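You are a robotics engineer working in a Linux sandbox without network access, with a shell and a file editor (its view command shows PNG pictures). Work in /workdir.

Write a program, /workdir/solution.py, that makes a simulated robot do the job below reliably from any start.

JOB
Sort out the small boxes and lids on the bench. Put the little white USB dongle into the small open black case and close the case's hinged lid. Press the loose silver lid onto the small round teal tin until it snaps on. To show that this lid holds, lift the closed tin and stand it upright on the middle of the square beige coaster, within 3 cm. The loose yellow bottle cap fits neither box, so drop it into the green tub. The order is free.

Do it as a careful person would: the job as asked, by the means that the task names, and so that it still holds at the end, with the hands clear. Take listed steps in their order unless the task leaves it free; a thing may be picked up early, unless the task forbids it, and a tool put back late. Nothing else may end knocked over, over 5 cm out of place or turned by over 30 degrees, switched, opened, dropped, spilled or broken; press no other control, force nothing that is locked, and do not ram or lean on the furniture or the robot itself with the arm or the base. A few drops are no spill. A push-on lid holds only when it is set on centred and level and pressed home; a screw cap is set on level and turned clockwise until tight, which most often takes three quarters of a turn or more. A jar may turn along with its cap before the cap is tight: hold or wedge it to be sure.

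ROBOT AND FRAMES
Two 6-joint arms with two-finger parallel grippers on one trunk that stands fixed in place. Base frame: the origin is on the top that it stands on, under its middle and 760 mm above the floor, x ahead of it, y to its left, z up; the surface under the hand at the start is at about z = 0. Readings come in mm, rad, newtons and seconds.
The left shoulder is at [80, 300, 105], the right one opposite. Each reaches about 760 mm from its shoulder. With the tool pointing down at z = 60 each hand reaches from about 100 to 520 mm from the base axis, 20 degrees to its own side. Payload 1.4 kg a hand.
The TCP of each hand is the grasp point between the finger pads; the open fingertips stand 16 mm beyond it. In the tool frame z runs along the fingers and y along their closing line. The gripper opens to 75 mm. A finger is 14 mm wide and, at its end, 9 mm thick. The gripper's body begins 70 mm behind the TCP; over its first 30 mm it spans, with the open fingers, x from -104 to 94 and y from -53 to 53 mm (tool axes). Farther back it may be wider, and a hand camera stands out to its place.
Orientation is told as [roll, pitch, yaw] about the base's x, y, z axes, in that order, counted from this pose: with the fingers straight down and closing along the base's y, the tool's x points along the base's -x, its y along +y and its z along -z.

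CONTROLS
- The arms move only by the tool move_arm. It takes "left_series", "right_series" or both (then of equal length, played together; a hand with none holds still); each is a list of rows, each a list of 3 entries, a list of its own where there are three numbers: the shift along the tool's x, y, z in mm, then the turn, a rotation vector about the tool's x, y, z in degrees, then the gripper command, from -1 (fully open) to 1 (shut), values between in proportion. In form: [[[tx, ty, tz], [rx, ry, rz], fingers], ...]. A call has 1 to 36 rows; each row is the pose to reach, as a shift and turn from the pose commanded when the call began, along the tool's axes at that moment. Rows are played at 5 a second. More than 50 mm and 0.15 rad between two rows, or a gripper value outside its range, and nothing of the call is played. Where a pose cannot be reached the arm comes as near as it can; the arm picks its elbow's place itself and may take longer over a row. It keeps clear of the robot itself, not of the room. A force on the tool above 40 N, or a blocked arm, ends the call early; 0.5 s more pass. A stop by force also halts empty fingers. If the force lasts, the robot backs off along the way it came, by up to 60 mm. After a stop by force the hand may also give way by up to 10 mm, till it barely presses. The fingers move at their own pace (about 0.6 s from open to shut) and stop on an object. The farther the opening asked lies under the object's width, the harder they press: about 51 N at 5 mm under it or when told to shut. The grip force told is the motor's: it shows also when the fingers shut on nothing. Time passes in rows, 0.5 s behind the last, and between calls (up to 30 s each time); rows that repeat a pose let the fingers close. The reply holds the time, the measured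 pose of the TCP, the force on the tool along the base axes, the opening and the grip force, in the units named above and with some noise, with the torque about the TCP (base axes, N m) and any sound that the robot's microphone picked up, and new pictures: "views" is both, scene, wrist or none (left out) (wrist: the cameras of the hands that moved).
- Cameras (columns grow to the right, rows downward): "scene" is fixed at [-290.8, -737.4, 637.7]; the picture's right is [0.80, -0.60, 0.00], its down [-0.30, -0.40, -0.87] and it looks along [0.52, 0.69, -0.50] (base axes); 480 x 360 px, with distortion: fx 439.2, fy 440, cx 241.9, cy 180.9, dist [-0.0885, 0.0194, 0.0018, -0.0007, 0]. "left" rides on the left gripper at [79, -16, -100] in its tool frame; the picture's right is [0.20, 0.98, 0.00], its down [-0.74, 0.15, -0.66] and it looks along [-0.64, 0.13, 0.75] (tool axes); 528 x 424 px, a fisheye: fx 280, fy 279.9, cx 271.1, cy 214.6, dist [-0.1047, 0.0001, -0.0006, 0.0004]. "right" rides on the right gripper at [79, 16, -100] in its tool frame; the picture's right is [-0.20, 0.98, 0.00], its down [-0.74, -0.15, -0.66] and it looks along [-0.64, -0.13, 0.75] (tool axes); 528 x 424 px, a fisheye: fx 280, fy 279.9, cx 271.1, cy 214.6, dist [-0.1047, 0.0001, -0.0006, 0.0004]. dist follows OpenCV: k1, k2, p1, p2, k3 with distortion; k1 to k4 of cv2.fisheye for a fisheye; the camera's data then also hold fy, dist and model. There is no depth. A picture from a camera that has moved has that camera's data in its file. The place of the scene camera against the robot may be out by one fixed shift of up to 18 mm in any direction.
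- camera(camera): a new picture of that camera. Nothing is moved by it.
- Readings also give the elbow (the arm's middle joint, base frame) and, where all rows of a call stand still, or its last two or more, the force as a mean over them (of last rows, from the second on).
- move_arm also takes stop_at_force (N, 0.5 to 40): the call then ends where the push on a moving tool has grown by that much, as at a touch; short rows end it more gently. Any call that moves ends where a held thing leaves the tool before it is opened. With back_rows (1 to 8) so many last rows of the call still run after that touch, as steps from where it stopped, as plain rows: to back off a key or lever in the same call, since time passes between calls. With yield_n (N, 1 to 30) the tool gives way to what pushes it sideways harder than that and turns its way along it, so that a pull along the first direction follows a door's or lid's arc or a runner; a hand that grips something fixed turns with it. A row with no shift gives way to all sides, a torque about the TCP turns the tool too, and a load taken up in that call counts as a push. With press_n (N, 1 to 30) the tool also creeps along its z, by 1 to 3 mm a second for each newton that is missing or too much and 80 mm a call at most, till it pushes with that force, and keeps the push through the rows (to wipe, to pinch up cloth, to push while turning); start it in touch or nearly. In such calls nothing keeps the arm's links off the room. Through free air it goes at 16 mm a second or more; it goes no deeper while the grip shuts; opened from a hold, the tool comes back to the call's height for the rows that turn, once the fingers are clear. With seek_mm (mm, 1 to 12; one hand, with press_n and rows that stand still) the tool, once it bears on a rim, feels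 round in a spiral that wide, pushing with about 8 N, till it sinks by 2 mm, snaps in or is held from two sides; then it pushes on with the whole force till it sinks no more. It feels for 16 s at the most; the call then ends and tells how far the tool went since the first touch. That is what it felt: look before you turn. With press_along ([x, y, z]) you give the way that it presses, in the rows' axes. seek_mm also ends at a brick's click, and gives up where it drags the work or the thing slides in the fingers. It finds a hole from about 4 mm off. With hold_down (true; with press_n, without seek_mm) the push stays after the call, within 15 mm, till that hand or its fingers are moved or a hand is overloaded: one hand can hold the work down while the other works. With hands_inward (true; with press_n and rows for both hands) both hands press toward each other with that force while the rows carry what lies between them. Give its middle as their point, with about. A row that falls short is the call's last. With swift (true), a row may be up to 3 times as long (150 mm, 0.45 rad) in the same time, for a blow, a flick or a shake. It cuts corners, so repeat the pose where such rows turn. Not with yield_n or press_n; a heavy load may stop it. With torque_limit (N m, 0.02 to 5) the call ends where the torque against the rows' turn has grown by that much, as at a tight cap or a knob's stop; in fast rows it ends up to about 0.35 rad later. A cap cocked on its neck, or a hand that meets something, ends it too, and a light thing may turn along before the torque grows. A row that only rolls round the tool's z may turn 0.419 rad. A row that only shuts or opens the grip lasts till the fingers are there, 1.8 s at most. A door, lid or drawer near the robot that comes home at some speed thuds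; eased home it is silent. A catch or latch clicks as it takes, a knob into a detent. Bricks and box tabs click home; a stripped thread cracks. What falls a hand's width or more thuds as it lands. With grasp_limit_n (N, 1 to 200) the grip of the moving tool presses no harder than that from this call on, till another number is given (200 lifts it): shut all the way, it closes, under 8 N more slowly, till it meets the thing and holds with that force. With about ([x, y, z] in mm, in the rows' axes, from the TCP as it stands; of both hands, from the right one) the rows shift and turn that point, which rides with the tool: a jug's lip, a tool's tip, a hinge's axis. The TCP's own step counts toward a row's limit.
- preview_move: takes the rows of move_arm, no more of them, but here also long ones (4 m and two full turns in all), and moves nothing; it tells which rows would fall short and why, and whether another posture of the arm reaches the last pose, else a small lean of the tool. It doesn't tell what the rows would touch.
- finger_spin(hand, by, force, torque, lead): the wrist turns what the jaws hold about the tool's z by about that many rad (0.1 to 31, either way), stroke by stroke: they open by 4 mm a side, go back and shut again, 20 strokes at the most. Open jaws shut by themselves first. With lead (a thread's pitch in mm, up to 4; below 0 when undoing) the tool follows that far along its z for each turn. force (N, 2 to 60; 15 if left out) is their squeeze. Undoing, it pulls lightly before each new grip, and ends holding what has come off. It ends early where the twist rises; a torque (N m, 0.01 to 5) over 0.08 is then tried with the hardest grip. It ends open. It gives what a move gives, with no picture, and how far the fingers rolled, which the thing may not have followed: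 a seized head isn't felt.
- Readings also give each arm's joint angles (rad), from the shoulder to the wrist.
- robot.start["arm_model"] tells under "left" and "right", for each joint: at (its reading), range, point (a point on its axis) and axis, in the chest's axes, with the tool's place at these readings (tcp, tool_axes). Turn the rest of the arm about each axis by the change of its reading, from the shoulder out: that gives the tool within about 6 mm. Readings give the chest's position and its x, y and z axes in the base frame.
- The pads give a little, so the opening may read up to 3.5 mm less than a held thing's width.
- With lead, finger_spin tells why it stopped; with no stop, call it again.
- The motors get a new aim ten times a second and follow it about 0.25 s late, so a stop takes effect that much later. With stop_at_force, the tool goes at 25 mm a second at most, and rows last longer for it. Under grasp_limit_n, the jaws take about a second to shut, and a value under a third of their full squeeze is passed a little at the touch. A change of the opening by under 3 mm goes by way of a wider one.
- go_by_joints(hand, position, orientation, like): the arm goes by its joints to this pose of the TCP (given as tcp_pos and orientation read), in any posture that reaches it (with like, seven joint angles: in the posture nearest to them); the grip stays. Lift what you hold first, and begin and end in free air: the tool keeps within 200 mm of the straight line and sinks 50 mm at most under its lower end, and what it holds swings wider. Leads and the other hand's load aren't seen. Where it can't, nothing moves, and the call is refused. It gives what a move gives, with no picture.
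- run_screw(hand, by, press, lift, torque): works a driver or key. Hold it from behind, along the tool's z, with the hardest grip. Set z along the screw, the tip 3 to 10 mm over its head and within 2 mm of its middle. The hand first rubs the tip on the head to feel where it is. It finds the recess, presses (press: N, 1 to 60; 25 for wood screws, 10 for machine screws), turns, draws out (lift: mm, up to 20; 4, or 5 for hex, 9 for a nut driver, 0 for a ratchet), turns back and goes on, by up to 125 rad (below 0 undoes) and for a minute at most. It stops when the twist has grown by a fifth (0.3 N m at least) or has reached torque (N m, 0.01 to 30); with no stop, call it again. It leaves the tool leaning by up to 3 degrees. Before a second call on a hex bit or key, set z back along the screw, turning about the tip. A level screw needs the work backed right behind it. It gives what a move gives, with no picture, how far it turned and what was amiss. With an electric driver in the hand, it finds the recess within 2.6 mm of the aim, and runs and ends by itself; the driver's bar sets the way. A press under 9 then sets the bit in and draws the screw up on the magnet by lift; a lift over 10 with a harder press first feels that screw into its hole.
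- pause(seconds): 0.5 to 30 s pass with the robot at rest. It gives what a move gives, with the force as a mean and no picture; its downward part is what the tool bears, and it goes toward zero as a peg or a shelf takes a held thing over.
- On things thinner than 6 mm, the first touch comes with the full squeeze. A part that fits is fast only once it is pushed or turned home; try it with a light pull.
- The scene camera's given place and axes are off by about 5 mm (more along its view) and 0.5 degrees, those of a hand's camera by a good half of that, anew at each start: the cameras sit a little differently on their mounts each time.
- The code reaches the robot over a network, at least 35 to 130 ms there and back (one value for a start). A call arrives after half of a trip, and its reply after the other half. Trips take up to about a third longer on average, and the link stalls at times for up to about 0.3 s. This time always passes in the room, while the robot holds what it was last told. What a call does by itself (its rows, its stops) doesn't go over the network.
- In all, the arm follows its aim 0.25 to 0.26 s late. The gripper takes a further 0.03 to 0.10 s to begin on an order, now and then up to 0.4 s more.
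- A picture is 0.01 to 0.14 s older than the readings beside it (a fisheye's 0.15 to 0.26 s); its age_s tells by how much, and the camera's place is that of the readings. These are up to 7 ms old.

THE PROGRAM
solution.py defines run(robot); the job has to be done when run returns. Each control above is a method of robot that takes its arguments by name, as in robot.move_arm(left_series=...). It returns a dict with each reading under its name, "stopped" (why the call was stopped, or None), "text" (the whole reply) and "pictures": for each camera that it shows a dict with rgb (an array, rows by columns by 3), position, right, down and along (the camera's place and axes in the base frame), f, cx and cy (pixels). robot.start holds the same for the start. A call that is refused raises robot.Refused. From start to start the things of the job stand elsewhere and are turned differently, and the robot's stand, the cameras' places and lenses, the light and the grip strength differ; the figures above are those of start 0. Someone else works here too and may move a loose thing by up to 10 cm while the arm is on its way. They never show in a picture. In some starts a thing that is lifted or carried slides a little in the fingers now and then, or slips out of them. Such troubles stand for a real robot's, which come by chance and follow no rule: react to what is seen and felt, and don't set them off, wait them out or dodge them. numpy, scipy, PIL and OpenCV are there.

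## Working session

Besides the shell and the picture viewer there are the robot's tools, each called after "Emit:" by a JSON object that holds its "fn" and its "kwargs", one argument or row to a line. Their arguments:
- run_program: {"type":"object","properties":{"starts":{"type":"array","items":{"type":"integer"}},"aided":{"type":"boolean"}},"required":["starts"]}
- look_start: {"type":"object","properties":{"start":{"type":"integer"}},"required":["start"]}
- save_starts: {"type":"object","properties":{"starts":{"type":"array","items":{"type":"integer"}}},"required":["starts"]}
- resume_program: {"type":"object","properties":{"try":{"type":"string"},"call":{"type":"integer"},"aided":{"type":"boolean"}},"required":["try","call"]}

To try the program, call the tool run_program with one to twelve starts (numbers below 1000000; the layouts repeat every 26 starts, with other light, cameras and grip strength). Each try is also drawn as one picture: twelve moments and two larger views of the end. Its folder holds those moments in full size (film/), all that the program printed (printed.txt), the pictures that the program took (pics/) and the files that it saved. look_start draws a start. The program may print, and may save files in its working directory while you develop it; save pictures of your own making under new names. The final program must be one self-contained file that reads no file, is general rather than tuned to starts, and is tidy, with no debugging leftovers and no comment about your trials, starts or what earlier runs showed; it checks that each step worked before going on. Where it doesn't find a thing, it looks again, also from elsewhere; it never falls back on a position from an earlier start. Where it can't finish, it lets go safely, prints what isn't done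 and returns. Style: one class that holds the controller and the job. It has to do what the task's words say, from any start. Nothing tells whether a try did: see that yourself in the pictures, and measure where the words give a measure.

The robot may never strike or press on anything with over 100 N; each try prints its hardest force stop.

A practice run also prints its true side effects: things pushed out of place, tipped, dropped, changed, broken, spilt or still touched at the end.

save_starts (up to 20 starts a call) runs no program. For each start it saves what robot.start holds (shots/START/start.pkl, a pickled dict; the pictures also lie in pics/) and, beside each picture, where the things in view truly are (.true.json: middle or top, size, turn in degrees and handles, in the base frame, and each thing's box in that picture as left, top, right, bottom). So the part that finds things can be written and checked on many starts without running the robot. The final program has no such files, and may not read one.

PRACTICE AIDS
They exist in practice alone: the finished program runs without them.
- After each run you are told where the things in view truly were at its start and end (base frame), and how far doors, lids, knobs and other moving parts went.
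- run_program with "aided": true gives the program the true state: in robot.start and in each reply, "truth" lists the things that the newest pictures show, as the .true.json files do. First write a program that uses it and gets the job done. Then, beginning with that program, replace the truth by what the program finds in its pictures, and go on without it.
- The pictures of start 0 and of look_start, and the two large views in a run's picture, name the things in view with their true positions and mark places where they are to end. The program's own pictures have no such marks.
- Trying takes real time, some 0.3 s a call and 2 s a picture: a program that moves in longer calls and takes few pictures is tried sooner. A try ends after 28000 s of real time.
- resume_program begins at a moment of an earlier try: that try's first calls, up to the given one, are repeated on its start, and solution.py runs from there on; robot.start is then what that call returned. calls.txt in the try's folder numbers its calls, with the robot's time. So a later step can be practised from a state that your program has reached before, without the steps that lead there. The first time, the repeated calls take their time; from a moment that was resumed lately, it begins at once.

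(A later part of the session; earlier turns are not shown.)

```bash
cd /workdir && ls && wc -l src/* && cat build.sh && cat src/a_head.py src/a_shapes.py
```

```text
ba0.py
brief.py
build.sh
cam.py
crop.py
devtail.py
e1.py
e2.py
e3.py
e4.py
explib.py
fing.py
fing2.py
fit0.py
fit1.py
job.py
kin.py
mont.py
mounts.pkl
off.py
pics
runs
shots
solution.py
src
src_v1
start0
sv.py
t1.py
t10.py
t11.py
t12.py
t13.py
t14.py
t15.py
t2.py
t3.py
t4.py
t5.py
t6.py
t7.py
t8.py
t9.py
tab.py
v
x1.py
x2.py
x3.py
x4.py
x5.py
x6.py
x7.py
x8.py
   96 src/a_head.py
   96 src/a_shapes.py
   90 src/b_kin.py
  199 src/c_map.py
  169 src/d_find.py
  130 src/e_plan.py
  150 src/f_move.py
  193 src/g_job.py
 1123 total
#!/bin/bash
cd /workdir; cat src/*.py > job.py
if [ "$1" = final ]; then cp job.py solution.py; else cat job.py devtail.py $2 > solution.py; fi
python -m pyflakes job.py 2>/dev/null; python -c "import ast;ast.parse(open('solution.py').read())"
"""Sort the small boxes and lids on the bench.

The joint readings are off by degrees, so the program first calibrates both arms against the
grain of the bench, as their wrist cameras see it. All poses are then in that calibrated frame
(mm and rad, bench at z = 0). Each step looks at its things afresh and checks its own outcome.
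"""
import re
from itertools import product
from types import SimpleNamespace as Record

import cv2
import numpy as np
from scipy import sparse
from scipy.optimize import least_squares
from scipy.spatial.transform import Rotation

HANDS = ("right", "left")
MIRROR = {"right": 1, "left": -1}
JOINTS = [0, 1, 3, 4, 5, 6]                 # the entries of a joint reading that move
DOWN = np.diag([-1.0, 1.0, -1.0])           # tool axes at zero roll, pitch and yaw
UP = np.array([0.0, 0.0, 1.0])
OPEN = 75.0                                 # widest gap of the fingers
TIP = 16.0                                  # how far the fingertips stand beyond the TCP

# Spread of an arm's flaws: joint offsets, joint give per N m, lean and shift of the base,
# shift of the tool. PLAY is what the joints differ by from one stop to the next.
FLAWS = np.array([0.05] * 6 + [0.007] * 6 + [0.02] * 2 + [4.0] * 3 + [0.7] * 3)
PLAY = 0.002
SOFTNESS = np.array([2.0, 2.1, 2.6, 30, 30, 30]) / 1000     # rad per N m by which a joint trails its aim

# Finger edges that the right camera sees: side, then two ends as x, y from the pad, z.
FINGER_EDGES = np.array([
    [1, 9, 2.1, 8.9, 9, 5.8, -12.3], [1, 9, 7.4, -18.1, 9.5, 23.1, -57.1],
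    [1, -10.2, 0, 9.8, -35.6, 0, -36.8], [-1, 9, 1.2, 8.8, 9, 5, -13.4],
    [-1, 9, 6.7, -18.7, 10, 19.1, -51.8], [-1, -9, 0, 9.8, -41.5, 0, -34],
    [1, 8.5, 0.1, 10.8, 8.5, 1.2, 11], [-1, 8.5, -0.3, 11, 8.5, 0.7, 11.2]])
# Sections through a finger: z, least x, greatest x, thickness.
FINGER = np.array([[TIP, -6, 9, 7], [4, -13, 9, 8], [-6, -21, 10, 11], [-15, -30, 10, 14], [-25, -45, 10, 16],
                   [-35, -54, 10, 19], [-50, -58, 12, 28], [-70, -60, 12, 30]])

BENCH = (-60.0, 465.0, -660.0, 660.0)       # x and y range that is mapped
GRAIN = 1.5                                 # mm per pixel of a map


def turn(vector):
    """Rotation matrices for rotation vectors of any batch shape."""
    vector = np.asarray(vector, float)
    return Rotation.from_rotvec(vector.reshape(-1, 3)).as_matrix().reshape(vector.shape + (3,))


def turn_between(start, end):
    """Rotation vectors, in base axes, that take the axes start to the axes end."""
    change = end @ np.swapaxes(start, -1, -2)
    return Rotation.from_matrix(change.reshape(-1, 3, 3)).as_rotvec().reshape(change.shape[:-1])


def bearing(yaw, tilt):
    """Tool axes that are tilted about the closing line and then turned about the vertical."""
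    return turn(np.multiply.outer(yaw, UP)) @ turn(np.multiply.outer(tilt, (0, 1, 0))) @ DOWN


def rotate(axes, vector):
    return (axes @ np.asarray(vector, float)[..., None])[..., 0]


def squared_up(axes):
    u, _, vt = np.linalg.svd(np.asarray(axes, float))
    return u @ vt


def norm(vector):
    return np.linalg.norm(vector, axis=-1)


def blur(image, sigma):
    return cv2.GaussianBlur(image, (0, 0), sigma)


def sample(image, pixels):
    pixels = pixels.astype(np.float32)
    return cv2.remap(image, pixels[..., 0], pixels[..., 1], cv2.INTER_LINEAR)


def peak_offset(before, at, after):
    """Where the parabola through three neighbouring values has its top."""
    return 0.5 * (before - after) / np.minimum(before + after - 2 * at, -1e-9)


def project(lens, local):
    """Fisheye pixels of points given in the camera's axes."""
    radius = np.hypot(local[..., 0], local[..., 1]) + 1e-9
    angle = np.minimum(np.arctan2(radius, local[..., 2]), 1.5)
    scale = angle * np.polyval([*lens["dist"][::-1], 1.0], angle * angle) / radius
    return local[..., :2] * scale[..., None] * (lens["f"], lens["fy"]) + (lens["cx"], lens["cy"])


def outline(length, width, corner, centre=(0, 0), count=48):
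    """Points evenly spread round a rounded rectangle, as x, y and the angle of the normal."""
    angle = np.linspace(0, 2 * np.pi, 361) + 1e-6
    normal = np.c_[np.cos(angle), np.sin(angle)]
    path = corner * normal + np.sign(normal) * (length / 2 - corner, width / 2 - corner) + centre
    run = np.r_[0, np.cumsum(norm(np.diff(path, axis=0)))]
    spots = (np.arange(count) + 0.5) / count * run[-1]
    return np.stack([np.interp(spots, run, values) for values in (path[:, 0], path[:, 1], angle)], 1)


def disc(diameter, count=48):
    return outline(diameter, diameter, diameter / 2, count=count)


def bar(length, y, count=10):
    """Points along an edge that runs along x, in the form of an outline."""
    return np.c_[np.linspace(-length / 2, length / 2, count), np.full(count, y), np.full(count, np.pi / 2)]


def at_height(points, height):
    return np.c_[points[:, :2], np.full(len(points), height)]


def outside(points, place, yaw, size):
    """How far points lie beside an upright block with rounded corners; below zero within it."""
    length, width, corner, _ = size
    beyond = np.abs(((points - place) @ turn(UP * yaw))[..., :2]) - (length / 2 - corner, width / 2 - corner)
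    return norm(np.maximum(beyond, 0)) + np.minimum(beyond.max(-1), 0) - corner


def colour_match(tones, colour):
    """From 0 to 1, how well tones fit ranges of redness, blueness and brightness."""
    tint = tones @ np.array([[1, 0, 1 / 3], [-1, -1, 1 / 3], [0, 1, 1 / 3]], np.float32)
    low, high = np.transpose(colour)
    return np.clip(1 - np.maximum(low - tint, tint - high).max(-1) / 0.12, 0, 1)


def shape(size, edges, patch, colour, least, period=0, grip=None):
    """What a thing looks like and how it is held.

    size: length, width, corner radius and height. edges: outlines by their height. patch: a height
    and points that show its colour. colour: ranges of redness, blueness and brightness, as logarithms
    against the bench. least: the score that counts as found. period: the turn, in degrees, after
    which it looks the same (0 if round). grip: the height at which it is pinched across its width.
    """
    return Record(size=size, edges=edges, patch=patch, colour=colour, least=least, period=period, grip=grip)


ANY = [(-9, 9)] * 3
WHITE = [(-0.25, 0.25), (-0.3, 0.3), (0.6, 9)]
SILVER = [(-0.25, 0.25), (-0.3, 0.3), (0.25, 9)]
BLACK = [(-0.4, 0.4), (-0.5, 0.5), (-9, 0.2)]
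YELLOW = [(-0.2, 0.5), (-9, -0.6), (0.2, 9)]
BEIGE = [(-0.1, 0.35), (-0.8, -0.15), (0.4, 9)]
GREEN = [(-2, -0.2), (-2, -0.12), (-2, 2)]
TEAL = [(-9, -0.3), (-0.25, 0.4), (-2, 2)]
SHAPES = {
    "coaster": shape((102, 102, 4, 11), {11: outline(102, 102, 4)}, (11, outline(84, 84, 4, count=16)), BEIGE, 0.5, 90),
    "tub": shape((110, 110, 10, 70), {70: outline(108, 108, 10)}, (70, outline(80, 80, 20, count=16)), GREEN, 0.45, 90),
    "open case": shape((66, 58, 7, 30), {30: outline(64, 56, 6), 86.5: np.r_[bar(50, 39.5), bar(50, 47.5)]},
                       (30, outline(50, 42, 6, count=12)), BLACK, 0.42, 360),
    "shut case": shape((66, 58, 7, 40), {39.5: outline(65, 57, 7)}, (39.5, outline(50, 42, 6, count=12)), BLACK, 0.42, 180),
    "open tin": shape((46, 46, 23, 78), {78: disc(45)}, (78, disc(30, 4)), ANY, 0.55),
    "closed tin": shape((48, 48, 24, 82), {80.5: disc(48)}, (80.5, disc(30, 8)), SILVER, 0.6, grip=66),
    "lid": shape((48, 48, 24, 12), {10.5: disc(48)}, (10.5, disc(30, 8)), SILVER, 0.6, grip=7.5),
    "cap": shape((32, 32, 16, 13), {12.5: disc(32)}, (12.5, disc(20, 8)), YELLOW, 0.4, grip=7.5),
    "dongle": shape((34, 14, 1, 8), {7: np.r_[outline(17, 14, 1, (-3, 0), 24), outline(12, 12, 0.5, (11.5, 0), 16)]},
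                    (7, outline(11, 8, 1, (-3, 0), 8)), WHITE, 0.55, 360, grip=6.5),
}
RIVALS = [("open case", "shut case"), ("open tin", "closed tin")]     # states of one thing
WALL = 3.0                                  # of the tub and the case
HINGE = np.array([0.0, 29.0, 30.0])         # in the frame of the case
OPEN_LID = [(36, (66, 15, 2, 58)), (41, (66, 15, 2, 88))]             # its y and size, in two blocks
LID_SEAT = 70.0                             # height of the lid's lower edge on the closed tin
TALLEST = 93.0
# What never moves, as x, y and size: the camera pole, the arms' feet, the rail, its sockets, the wall.
FIXTURES = [(0, 0, (100, 100, 50, 60)), (5, 0, (60, 60, 30, 160)), (-20, 0, (60, 60, 30, 400)),
            (60, 300, (90, 90, 45, 220)), (60, -300, (90, 90, 45, 220)),
            (520, 0, (110, 2000, 0, 25)), (500, -150, (100, 550, 0, 137)), (600, 0, (100, 2000, 0, 900))]

# Postures as radius, heading, height, yaw, pitch and roll.
FACING_WALL = (300, 0, 250, 0, -50, 0)
SURVEY = np.array([(230, -25, 150, 0, 0, 0), (200, 15, 150, 0, 0, 0), (200, 55, 150, 0, 0, 0), (310, 55, 150, 60, 0, 0),
                   (330, 30, 145, -70, 0, 0), (330, 10, 150, 75, 0, -20), (320, -10, 150, -20, 0, 0)])
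PARK = (220, -20, 160, 0, 0, 0)
CRUISE = np.arange(40.0, 220.0, 12.0)       # heights at which a hand may cross the bench
YAWS = np.radians(np.arange(0, 360, 15))
TILTS = np.radians([0, 12, -12, -24, -36])  # about the closing line, so that the pads stay upright
PINCH = np.array([2.0, 0.0, TIP - 6])       # the point between the ends of the pads
LEEWAY = 20.0                               # by how much the fingers open wider than a thing
# Ways to pinch the dongle: degrees off square, width, shift along it, and loss of merit.
DONGLE_GRIPS = [(0, 14, 0, 0.0), (15, 14, 0, 0.9), (-15, 14, 0, 0.9), (90, 29, 3, 1.3)]
HOOK = np.radians(-15)                      # the slant at which the lid is hooked over the rim
ROUNDS = 9
```

```bash
cd /workdir && cat src/b_kin.py src/c_map.py
```

```text
class Job:
    """The controller of both arms and the job that they do."""

    def __init__(self, robot):
        self.robot = robot
        self.reading = robot.start
        self.setbacks = (RuntimeError, robot.Refused)
        self.arms = {hand: self.describe_arm(hand) for hand in HANDS}
        self.views = []
        self.matches = {}
        self.things = {}
        self.dongle_stowed = self.lid_proven = False

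    # ------------------------------------------------------------------ kinematics

    def describe_arm(self, hand):
        model = self.reading["arm_model"][hand]
        chest = np.array(self.reading["chest position"], float)
        picture = self.reading["pictures"][hand]
        place, axes = self.read_pose(hand)
        camera = squared_up(np.transpose([picture[key] for key in ("right", "down", "along")]))
        axis = np.array(model["axis"])[JOINTS]
        return Record(
            at=np.array(model["at"])[JOINTS], limits=np.array(model["range"])[JOINTS],
            point=np.array(model["point"])[JOINTS] + chest, axis=axis / norm(axis)[:, None],
            tcp=np.array(model["tcp"]) + chest, axes=squared_up(np.transpose(model["tool_axes"])),
            eye=axes.T @ (picture["position"] - place), eye_axes=axes.T @ camera,
            flaws=np.zeros(len(FLAWS)), aim=(place, axes), opening=OPEN, held=None, mounted=False)

    def read_pose(self, hand):
        angles = self.reading[hand + "_orientation"]
        return (np.array(self.reading[hand + "_tcp_pos"], float),
                Rotation.from_euler("xyz", angles).as_matrix() @ DOWN)

    def read_joints(self, hand):
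        return np.array(self.reading[hand + "_joint angles"], float)[JOINTS]

    def read_gap(self, hand):
        return self.reading[hand + "_finger_gap"]

    def chain(self, hand, q):
        """Tool place and axes, joint points and joint axes of the flawless arm."""
        arm = self.arms[hand]
        turns = turn(arm.axis * (q - arm.at)[..., None])
        axes, shift = np.eye(3), np.zeros(q.shape[:-1] + (3,))
        points, directions = [], []
        for i in range(6):
            points.append(axes @ arm.point[i] + shift)
            axes = axes @ turns[..., i, :, :]
            directions.append(axes @ arm.axis[i])
            shift = points[-1] - axes @ arm.point[i]
        return axes @ arm.tcp + shift, axes @ arm.axes, np.stack(points, -2), np.stack(directions, -2)

    def tool_pose(self, hand, q, flaws=None):
        """Where the tool truly is at the joint readings q."""
        arm = self.arms[hand]
        flaws = arm.flaws if flaws is None else flaws
        place, _, points, directions = self.chain(hand, q)
        ends = np.concatenate([points[..., 1:, :], place[..., None, :]], -2)
        weights = np.array([0.0, 12.0, 9.0, 4.0, 0.0, 9.0])[:, None]
        beyond = np.triu(np.ones((6, 6)))
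        levers = beyond @ (weights * (points + ends) / 2) - beyond @ weights * points
        load = np.sum(np.cross(levers, -UP) * directions, -1) / 1000
        place, axes, _, _ = self.chain(hand, q + flaws[..., :6] + flaws[..., 6:12] * load)
        lean = turn(flaws[..., 12:14] @ np.eye(2, 3))
        foot = arm.point[0] * (1, 1, 0)
        place = place + rotate(axes, flaws[..., 17:20])
        return foot + rotate(lean, place - foot) + flaws[..., 14:17], lean @ axes

    def solve(self, hand, place, axes, q=None):
        """Joint readings that give true tool poses, and how far they stay inside their limits."""
        arm = self.arms[hand]
        place = np.broadcast_to(place, np.broadcast_shapes(np.shape(place), axes.shape[:-1]))
        if q is None:
            offset = place - arm.point[0]
            q = arm.at * (0, 1, 1, 1, 1, 0) + np.arctan2(offset[..., 1:2], offset[..., :1]) * np.eye(6)[0]
        q = np.broadcast_to(q, place.shape[:-1] + (6,))
        for _ in range(25):
            now, now_axes = self.tool_pose(hand, q)
            miss = np.concatenate([place - now, 200 * turn_between(now_axes, axes)], -1)
            if norm(miss).max() < 0.02:
                break
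            tcp, _, points, directions = self.chain(hand, q + arm.flaws[:6])
            slopes = np.concatenate([np.cross(directions, tcp[..., None, :] - points), 200 * directions], -1)
            normal = slopes @ np.swapaxes(slopes, -1, -2) + 25 * np.eye(6)
            step = np.linalg.solve(normal, slopes @ miss[..., None])[..., 0]
            q = q + step / np.maximum(1, np.abs(step).max(-1, keepdims=True) / 0.4)
        margin = np.minimum(q - arm.limits[:, 0], arm.limits[:, 1] - q).min(-1)
        return q, np.where(norm(miss) < 0.5, margin, -1.0)

    # ------------------------------------------------------------------ calibration

    def fit_camera_mount(self, hand, picture):
        """Place the camera on its hand, from the outline of the fingers against the wall."""
        arm = self.arms[hand]
        along = np.linspace(0, 1, 10)[:, None]
        side = np.repeat(FINGER_EDGES[:, 0] * MIRROR[hand], len(along))

        def edge_points(shift):
            points = FINGER_EDGES[:, None, 1:4] + (along + shift) * (FINGER_EDGES[:, None, 4:] - FINGER_EDGES[:, None, 1:4])
            points = points.reshape(-1, 3)
            points[:, 1] = side * (points[:, 1] + self.read_gap(hand) / 2)
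            return points

        def pixels(mount, points):
            return project(picture, (points - arm.eye - mount[:3]) @ arm.eye_axes @ turn(mount[3:]))

        points = edge_points(0)
        inside = np.c_[np.full(len(side), 4), side * (self.read_gap(hand) / 2 + 3), np.full(len(side), -20)]
        is_tip = points[:, 2] > 10
        image = blur(picture["rgb"].astype(np.float32), 0.7)
        spread = np.array([3.0] * 3 + [0.004] * 3)
        mount = np.zeros(6)
        for reach in (25, 12, 12, 8, 4, 4):
            guess = pixels(mount, points)
            tangent = pixels(mount, edge_points(0.01)) - guess
            normal = tangent[:, ::-1] * (-1, 1) / norm(tangent)[:, None]
            normal *= np.sign(np.sum((guess - pixels(mount, inside)) * normal, 1))[:, None]
            offsets = np.arange(reach, -reach - 0.1, -0.5)
            profile = sample(image, guess[:, None] + offsets[:, None] * normal[:, None])
            slope = norm(profile[:, 2:] - profile[:, :-2])
            middle = slope[:, 1:-1]
            peaks = (middle >= slope[:, 2:]) & (middle > slope[:, :-2])
            peaks &= middle > np.maximum(6, 0.4 * slope.max(1))[:, None]
            rows, first = np.arange(len(points)), peaks.argmax(1) + 1
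            fine = peak_offset(slope[rows, first - 1], slope[rows, first], slope[rows, first + 1])
            found = guess + normal * (offsets[first + 1] - 0.5 * fine)[:, None]
            used = peaks.any(1) & ~(is_tip & (reach > 8))

            def misfit(trial):
                return np.r_[np.sum((pixels(trial, points) - found) * normal, 1) * used / 0.5, trial / spread]

            mount = least_squares(misfit, mount, loss="soft_l1", x_scale=spread).x
        if np.sum(used & (np.abs(misfit(mount)[:len(used)]) < 2)) < 0.6 * len(used):
            return False
        arm.eye, arm.eye_axes = arm.eye + mount[:3], arm.eye_axes @ turn(mount[3:])
        return True

    def camera_pose(self, hand, q, flaws=None):
        arm = self.arms[hand]
        place, axes = self.tool_pose(hand, q, flaws)
        return place + axes @ arm.eye, axes @ arm.eye_axes

    def finger_points(self, gap, side):
        """Corners of the sections of one finger, in the tool frame."""
        z, back, front, thick = FINGER.T
        return np.concatenate([np.c_[x, side * (gap / 2 + y), z] for x in (back, front) for y in (0 * z, thick)])

    def add_view(self, hand, picture):
        """Keep a wrist picture, with masks of where it shows the room and the bare bench."""
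        arm = self.arms[hand]
        rgb = picture["rgb"].astype(np.float32)
        rows, columns = np.indices(rgb.shape[:2])
        hidden = (np.hypot(columns - picture["cx"], rows - picture["cy"]) > 0.95 * picture["f"]).astype(np.uint8)
        hidden[rows > picture["cy"] + 0.3 * picture["f"]] = 1
        parts = [self.finger_points(self.read_gap(hand), side) for side in (-1, 1)]
        for part in parts + ([arm.held.points] if arm.held else []):
            corners = project(picture, (part - arm.eye) @ arm.eye_axes)
            cv2.fillConvexPoly(hidden, cv2.convexHull(corners.astype(np.int32)), 1)
        clear = cv2.erode(1 - hidden, np.ones((5, 5)), borderValue=0)
        smooth = blur(rgb, 1.5)
        tint = smooth / (smooth.sum(2, keepdims=True) + 10)
        grey = smooth.mean(2)
        dark = (clear > 0) & (grey < np.percentile(grey[clear > 0], 50))
        odd = (norm(tint - np.median(tint[dark], 0)) > 0.09) | (grey > 135)
        tones = np.log(rgb + 8)
        view = Record(hand=hand, lens=picture, q=self.read_joints(hand), play=np.zeros(6), grain=None,
                      tones=tones - np.median(tones[dark], 0), clear=clear.astype(np.float32),
                      bare=cv2.erode(clear * ~odd, np.ones((7, 7))).astype(np.float32))
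        view.place, view.axes = self.camera_pose(hand, view.q)
        self.views.append(view)
        return view

    @staticmethod
    def grid(area, height, step):
        x, y = np.meshgrid(np.arange(area[0], area[1], step), np.arange(area[2], area[3], step), indexing="ij")
        return np.stack([x, y, np.full_like(x, height)], -1)

    @staticmethod
    def pixels_of(view, points):
        return project(view.lens, (points - view.place) @ view.axes)

    @staticmethod
    def footprint(view, points):
        """Length on a level plane that one pixel covers at these points."""
        offset = points - view.place
        return np.sum(offset ** 2, -1) / np.maximum(-offset[..., 2], 1) / view.lens["f"]

    def map_grain(self, view):
        """The grain of the bench in this view, as seen from straight above."""
        points = self.grid(BENCH, 0.0, GRAIN)
        pixels = self.pixels_of(view, points)
        shade = sample(view.tones.mean(2), pixels)
        valid = ((sample(view.bare, pixels) > 0.99) & (self.footprint(view, points) < 2.6)).astype(np.float32)
        fine, coarse = (blur(shade * valid, sigma) / (blur(valid, sigma) + 1e-3) for sigma in (1, 5))
        view.grain = Record(image=(fine - coarse) * valid, valid=valid, place=view.place, axes=view.axes)

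    @staticmethod
    def match_grain(one, other, search, half=14, step=18):
        """Rays of two views, each in its camera's axes, that meet the same spots of the bench."""
        shared = cv2.blur(one.valid * other.valid, (2 * half + 1,) * 2)
        edge = half + search
        found = []
        for i, j in np.argwhere(shared[edge:-edge:step, edge:-edge:step] > 0.85) * step + edge:
            fit = cv2.matchTemplate(other.image[i - edge:i + edge + 1, j - edge:j + edge + 1],
                                    one.image[i - half:i + half + 1, j - half:j + half + 1], cv2.TM_CCOEFF_NORMED)
            k, m = np.unravel_index(fit.argmax(), fit.shape)
            if fit[k, m] > 0.6 and 0 < k < 2 * search and 0 < m < 2 * search:
                found.append([[i, j], [i + k - search + peak_offset(*fit[k - 1:k + 2, m]),
                                       j + m - search + peak_offset(*fit[k, m - 1:m + 2])]])
        if len(found) < 7:
            return None
        spots = np.array(found) * GRAIN + (BENCH[0], BENCH[2])
        _, agree = cv2.findHomography(spots[:, 0], spots[:, 1], cv2.RANSAC, 2.0)
        if agree is None or agree.sum() < 7:
            return None
        spots = spots[agree[:, 0] > 0] @ np.eye(2, 3)
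        return np.stack([(spots[:, k] - grain.place) @ grain.axes for k, grain in enumerate((one, other))], 1)

    def link_views(self, fresh, search):
        """Match each fresh view with those that overlap it most, of both hands."""
        for i in fresh:
            self.map_grain(self.views[i])
        self.matches = {pair: rays for pair, rays in self.matches.items() if not set(pair) & set(fresh)}
        for i in fresh:
            view = self.views[i]
            overlap = [np.sum(view.grain.valid * other.grain.valid) for other in self.views]
            ranked = [j for j in np.argsort(overlap)[::-1] if j != i]
            for j in ranked[:5] + [j for j in ranked if self.views[j].hand != view.hand][:2]:
                if (i, j) not in self.matches and (j, i) not in self.matches:
                    rays = self.match_grain(view.grain, self.views[j].grain, search)
                    if rays is not None:
                        self.matches[i, j] = rays

    def match_misfit(self):
        """How far matched rays miss each other on the bench, and its slope by each camera's pose."""
        pairs = np.concatenate([np.tile(pair, (len(rays), 1)) for pair, rays in self.matches.items()])
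        place = np.array([view.place for view in self.views])[pairs]
        rays = rotate(np.array([view.axes for view in self.views])[pairs], np.concatenate(list(self.matches.values())))
        rays *= -place[..., 2:] / rays[..., 2:]
        heights = place[..., 2].sum(1)
        sign = (480 / heights)[:, None] * (1, -1)      # a misfit in mm alone would pull the cameras down
        misfit = np.sum(sign[..., None] * (place + rays)[..., :2], 1)
        by_shift = sign[..., None, None] * (np.eye(2, 3) - (rays[..., :2] / rays[..., 2:])[..., None] * UP)
        by_turn = np.cross(rays[..., None, :], by_shift)
        by_shift[..., 2] -= (misfit / heights[:, None])[:, None]
        rows, columns = np.broadcast_arrays(np.arange(misfit.size).reshape(-1, 1, 2, 1),
                                            6 * pairs[..., None, None] + np.arange(6))
        slopes = np.concatenate([by_shift, by_turn], -1)
        return misfit, sparse.csr_matrix((slopes.ravel(), (rows.ravel(), columns.ravel())),
                                         (misfit.size, 6 * len(self.views)))

    def adjust(self, tolerances):
        """Fit the arms' flaws and each view's joint play to all matches of the grain."""
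        count, size = len(self.views), len(FLAWS)
        spread = np.r_[FLAWS, FLAWS, np.full(6 * count, PLAY)]
        nudges = np.r_[np.zeros((1, size)), np.diag(FLAWS) * 1e-3][:, None]
        for tolerance in tolerances if self.matches else ():
            poses = np.zeros((6 * count, len(spread)))
            for k, hand in enumerate(HANDS):
                own = [i for i, view in enumerate(self.views) if view.hand == hand]
                if not own:
                    continue
                q = np.array([self.views[i].q + self.views[i].play for i in own])
                place, axes = self.camera_pose(hand, q, self.arms[hand].flaws + nudges)
                slopes = np.concatenate([place[1:] - place[0], turn_between(axes[0], axes[1:])], -1) * 1e3
                for n, i in enumerate(own):
                    poses[6 * i:6 * i + 6, k * size:(k + 1) * size] = slopes[:, n].T
                    poses[6 * i:6 * i + 6, 2 * size + 6 * i:2 * size + 6 * i + 6] = slopes[:6, n].T * PLAY / FLAWS[:6]
            misfit, slopes = self.match_misfit()
            weight = np.repeat(1 / (1 + (norm(misfit) / tolerance) ** 2), 2)
            state = np.concatenate([self.arms[hand].flaws for hand in HANDS] + [view.play for view in self.views])
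            normal = poses.T @ ((slopes.T @ sparse.diags(weight) @ slopes) @ poses) + np.eye(len(spread))
            pull = poses.T @ (slopes.T @ (weight * misfit.ravel())) + state / spread
            state = state - spread * np.linalg.solve(normal, pull)
            for k, hand in enumerate(HANDS):
                self.arms[hand].flaws = state[k * size:(k + 1) * size]
            for view, play in zip(self.views, state[2 * size:].reshape(-1, 6)):
                view.play = play
                view.place, view.axes = self.camera_pose(view.hand, view.q + play)

    def calibrate(self):
        """Bring all views so far into one frame; tell whether the grain bears it out."""
        for search, loose in ((24, 20), (10, 5), (3, 1)):
            self.link_views(range(len(self.views)), search)
            self.adjust((loose, loose, 2, 0.8, 0.8))
        linked = [self.views[i].hand for i in set(np.ravel(list(self.matches)))]
        return all(linked.count(hand) >= 5 for hand in HANDS) and np.median(norm(self.match_misfit()[0])) < 1
```

```bash
cd /workdir && cat src/d_find.py
```

```text
    # ------------------------------------------------------------------ finding things

    def evidence(self, views, points, step, colour):
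        """Edge direction (as a doubled angle) and colour match on a level grid, pooled over views."""
        total = np.zeros(points.shape[:2] + (3,), np.float32)
        weights = np.full(points.shape[:2], 1e-4, np.float32)
        for view in views:
            pixels = self.pixels_of(view, points)
            footprint = self.footprint(view, points).astype(np.float32)
            seen = cv2.erode(sample(view.clear, pixels), np.ones((3, 3))) * (footprint < 3.5)
            if not seen.any():
                continue
            image = sample(view.tones, pixels)
            across, along = np.gradient(blur(image, max(0.5, 0.6 / step)), step, axis=(0, 1))
            xx, yy, xy = (np.mean(a * b, 2) for a, b in ((across, across), (along, along), (across, along)))
            strength = xx + yy + (0.035 / np.maximum(footprint, 0.8)) ** 2
            weight = seen / np.maximum(footprint, 0.8) ** 2
            total += weight[..., None] * np.dstack([(xx - yy) / strength, 2 * xy / strength, colour_match(image, colour)])
            weights += weight
        return np.moveaxis(total / weights[..., None], 2, 0).copy()

    def floor_under(self, name, points):
        """The height on which the named thing would rest at these points: the bench or the coaster."""
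        coaster, size = self.things.get("coaster"), SHAPES["coaster"].size
        if coaster is None or not SHAPES[name].grip:
            return np.zeros(points.shape[:-1])
        return size[3] * (outside(points, coaster.place, coaster.yaw, size) < 0)

    def scan(self, name, views, area, floor, step, yaws):
        """The best fit of a shape that rests on this floor with its middle in the area."""
        look = SHAPES[name]
        pad = int(max(norm(edge[:, :2]).max() for edge in look.edges.values()) / step) + 3
        points = self.grid(area + pad * step * np.array([-1, 1, -1, 1]), floor, step)
        fields = {height: self.evidence(views, points + height * UP, step, look.colour) for height in look.edges}
        middles = points[pad:-pad, pad:-pad]
        rests = self.floor_under(name, middles) == floor

        def shifted(height, points, yaw):
            offsets = np.rint(points[:, :2] @ turn(UP * yaw)[:2, :2].T / step).astype(int) + pad
            return [fields[height][:, i:i + rests.shape[0], j:j + rests.shape[1]] for i, j in offsets]

        fits = []
        for yaw in yaws:
            edges = np.zeros(rests.shape, np.float32)
            for height, edge in look.edges.items():
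                for field, angle in zip(shifted(height, edge, yaw), 2 * (edge[:, 2] + yaw)):
                    edges += field[0] * np.float32(np.cos(angle)) + field[1] * np.float32(np.sin(angle))
            colour = sum(field[2] for field in shifted(*look.patch, yaw)) / len(look.patch[1])
            score = rests * edges / sum(map(len, look.edges.values())) * np.minimum(colour / 0.5, 1)
            best = np.unravel_index(score.argmax(), score.shape)
            fits.append(Record(place=middles[best].copy(), yaw=yaw, score=float(score[best])))
        return max(fits, key=lambda fit: fit.score)

    def search(self, name, views, near=None, within=0):
        """Where the named thing shows best in these views: on the whole bench, or near a place."""
        def around(place, reach):
            return np.repeat(place[:2], 2) + reach * np.array([-1, 1, -1, 1])

        period = SHAPES[name].period
        area = np.array([50.0, 460.0, -600.0, 500.0]) if near is None else around(near, within)
        fits = []
        for floor in np.unique(self.floor_under(name, self.grid(area, 0.0, 4))):
            part = around(self.things["coaster"].place, 72) if floor and near is None else area
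            rough = self.scan(name, views, part, floor, GRAIN, np.radians(np.arange(0, period or 1, 6)))
            yaws = rough.yaw + np.radians(np.arange(-6, 7) if period else [0])
            fits.append(self.scan(name, views, around(rough.place, 4), floor, 0.4, yaws))
        return max(fits, key=lambda fit: fit.score)

    def thing(self, name):
        if name not in self.things:
            raise RuntimeError(f"the {name} was not found")
        return self.things[name]

    def look(self, hand):
        """Take a wrist picture and tie it into the map."""
        view = self.add_view(hand, self.photograph(hand))
        for search in (8, 3):
            self.link_views([len(self.views) - 1], search)
            self.adjust((5, 0.8, 0.8) if search > 3 else (0.8, 0.8))
        return view

    def in_sight(self, name, view):
        """The share of a thing's outline that this view shows well."""
        thing = self.things[name]
        height, edge = next(iter(SHAPES[name].edges.items()))
        points = thing.place + at_height(edge, height) @ turn(UP * thing.yaw).T
        seen = sample(view.clear, self.pixels_of(view, points)[None])[0]
        return np.mean(seen * (self.footprint(view, points) < 1.5))

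    def follow(self, name, view):
        """Bring a thing's place up to date from one view; tell whether the view shows it."""
        least = SHAPES[name].least
        found = self.search(name, [view], self.things[name].place, 8)
        if found.score < 1.3 * least:
            elsewhere = self.search(name, [view], self.things[name].place, 130)
            found = elsewhere if elsewhere.score > found.score + 0.1 else found
        if found.score > least:
            self.things[name] = found
        return found.score > least

    def shows_inside(self, box, name, view):
        """Whether the view shows a patch of the named thing's colour through the mouth of a box."""
        thing, size = self.things[box], SHAPES[box].size
        points = self.grid(np.repeat(thing.place[:2], 2) + (-80, 80, -80, 80), WALL + SHAPES[name].size[3], 1.0)
        mouth = points + (view.place - points) * (size[3] - points[..., 2:]) / (view.place[2] - points[..., 2:])
        inner = np.maximum(*(outside(spots, thing.place, thing.yaw, size) for spots in (points, mouth))) < -WALL - 1
        pixels = self.pixels_of(view, points)
        match = colour_match(sample(view.tones, pixels), SHAPES[name].colour) * sample(view.clear, pixels) * inner
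        return cv2.blur(match, (6, 6)).max() > 0.8

    def shows_tin(self, view, foot, up=UP):
        """Whether the view shows the teal bands of a tin that stands, or hangs, with its foot there."""
        facing = np.arctan2(*(view.place - foot)[1::-1]) + np.linspace(-0.8, 0.8, 9)
        ring = 23 * np.c_[np.cos(facing), np.sin(facing)]
        points = foot + at_height(ring, 0) + np.array([10, 14, 55, 58])[:, None, None] * up
        return colour_match(sample(view.tones, self.pixels_of(view, points)), TEAL).mean()

    def measure_lid(self, hand, view):
        """Find how the lid, alone or on its tin, now sits between the pads."""
        arm = self.arms[hand]
        held = arm.held
        height, = SHAPES[held.name].edges
        ring = at_height(disc(2), 0)
        spokes = np.r_[ring, ring[ring[:, 0] < -0.5]]       # the top edge, and the skirt's edge toward the camera
        drop = np.where(np.arange(len(spokes)) < len(ring), 0, -10.3)[:, None] * UP
        lit = (spokes[:, 0] < -0.5) & (drop[:, 2] == 0)
        tones = blur(view.tones, 0.8)
        best = np.r_[held.foot + height * bearing(0, held.tilt)[2], held.tilt]
        for spans, count, width in (((12, 12, 0.45), 25, 1.0), ((1.5, 1.5, 0.06), 13, 0.5)):
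            x, z, tilt = (steps.ravel() for steps in np.meshgrid(*np.outer(spans, np.linspace(-1, 1, count))))
            trials = best + np.c_[x, 0 * x, z, tilt]
            inner, outer = (trials[:, None, :3] + (radius * spokes + drop) @ bearing(0, trials[:, 3])
                            for radius in (24 - width, 24 + width))
            rise = np.subtract(*(sample(tones, project(view.lens, (points - arm.eye) @ arm.eye_axes))
                                 for points in (inner, outer)))
            score = np.tanh(3 * np.where(lit, rise.mean(2), np.abs(rise).mean(2))).mean(1)
            score -= 0.003 * np.hypot(x, z) + 0.04 * np.abs(tilt)
            best = trials[score.argmax()]
        if score.max() > 0.3:
            arm.held = self.hold(held.name, best[:3] - height * bearing(0, best[3])[2], best[3], held.width)
        return score.max()

    def take_stock(self, swing):
        """Picture the whole bench from above, calibrate the arms on it and find every thing anew."""
        for hand in HANDS:
            for heading in (0, 20, -20):
                if not self.arms[hand].mounted:
                    self.travel(hand, self.posture(hand, *np.add(FACING_WALL, (0, heading, 0, 0, 0, 0))))
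                    self.arms[hand].mounted = self.fit_camera_mount(hand, self.photograph(hand))
        self.views, self.matches = [], {}
        for hand in HANDS:
            self.park(self.other(hand))
            for pose in SURVEY + (0, swing, 0, 2 * swing, 0, 0):
                self.travel(hand, self.posture(hand, *pose))
                self.add_view(hand, self.photograph(hand))
        self.park(HANDS[1])
        self.things = {}
        if not self.calibrate():
            for arm in self.arms.values():
                arm.flaws = np.zeros(len(FLAWS))
            raise RuntimeError("the pictures of the bench do not fit together")
        for name, look in SHAPES.items():
            found = self.search(name, self.views)
            if found.score > look.least:
                self.things[name] = found
        for rivals in RIVALS:
            if all(name in self.things for name in rivals):
                del self.things[min(rivals, key=lambda name: self.things[name].score)]
```

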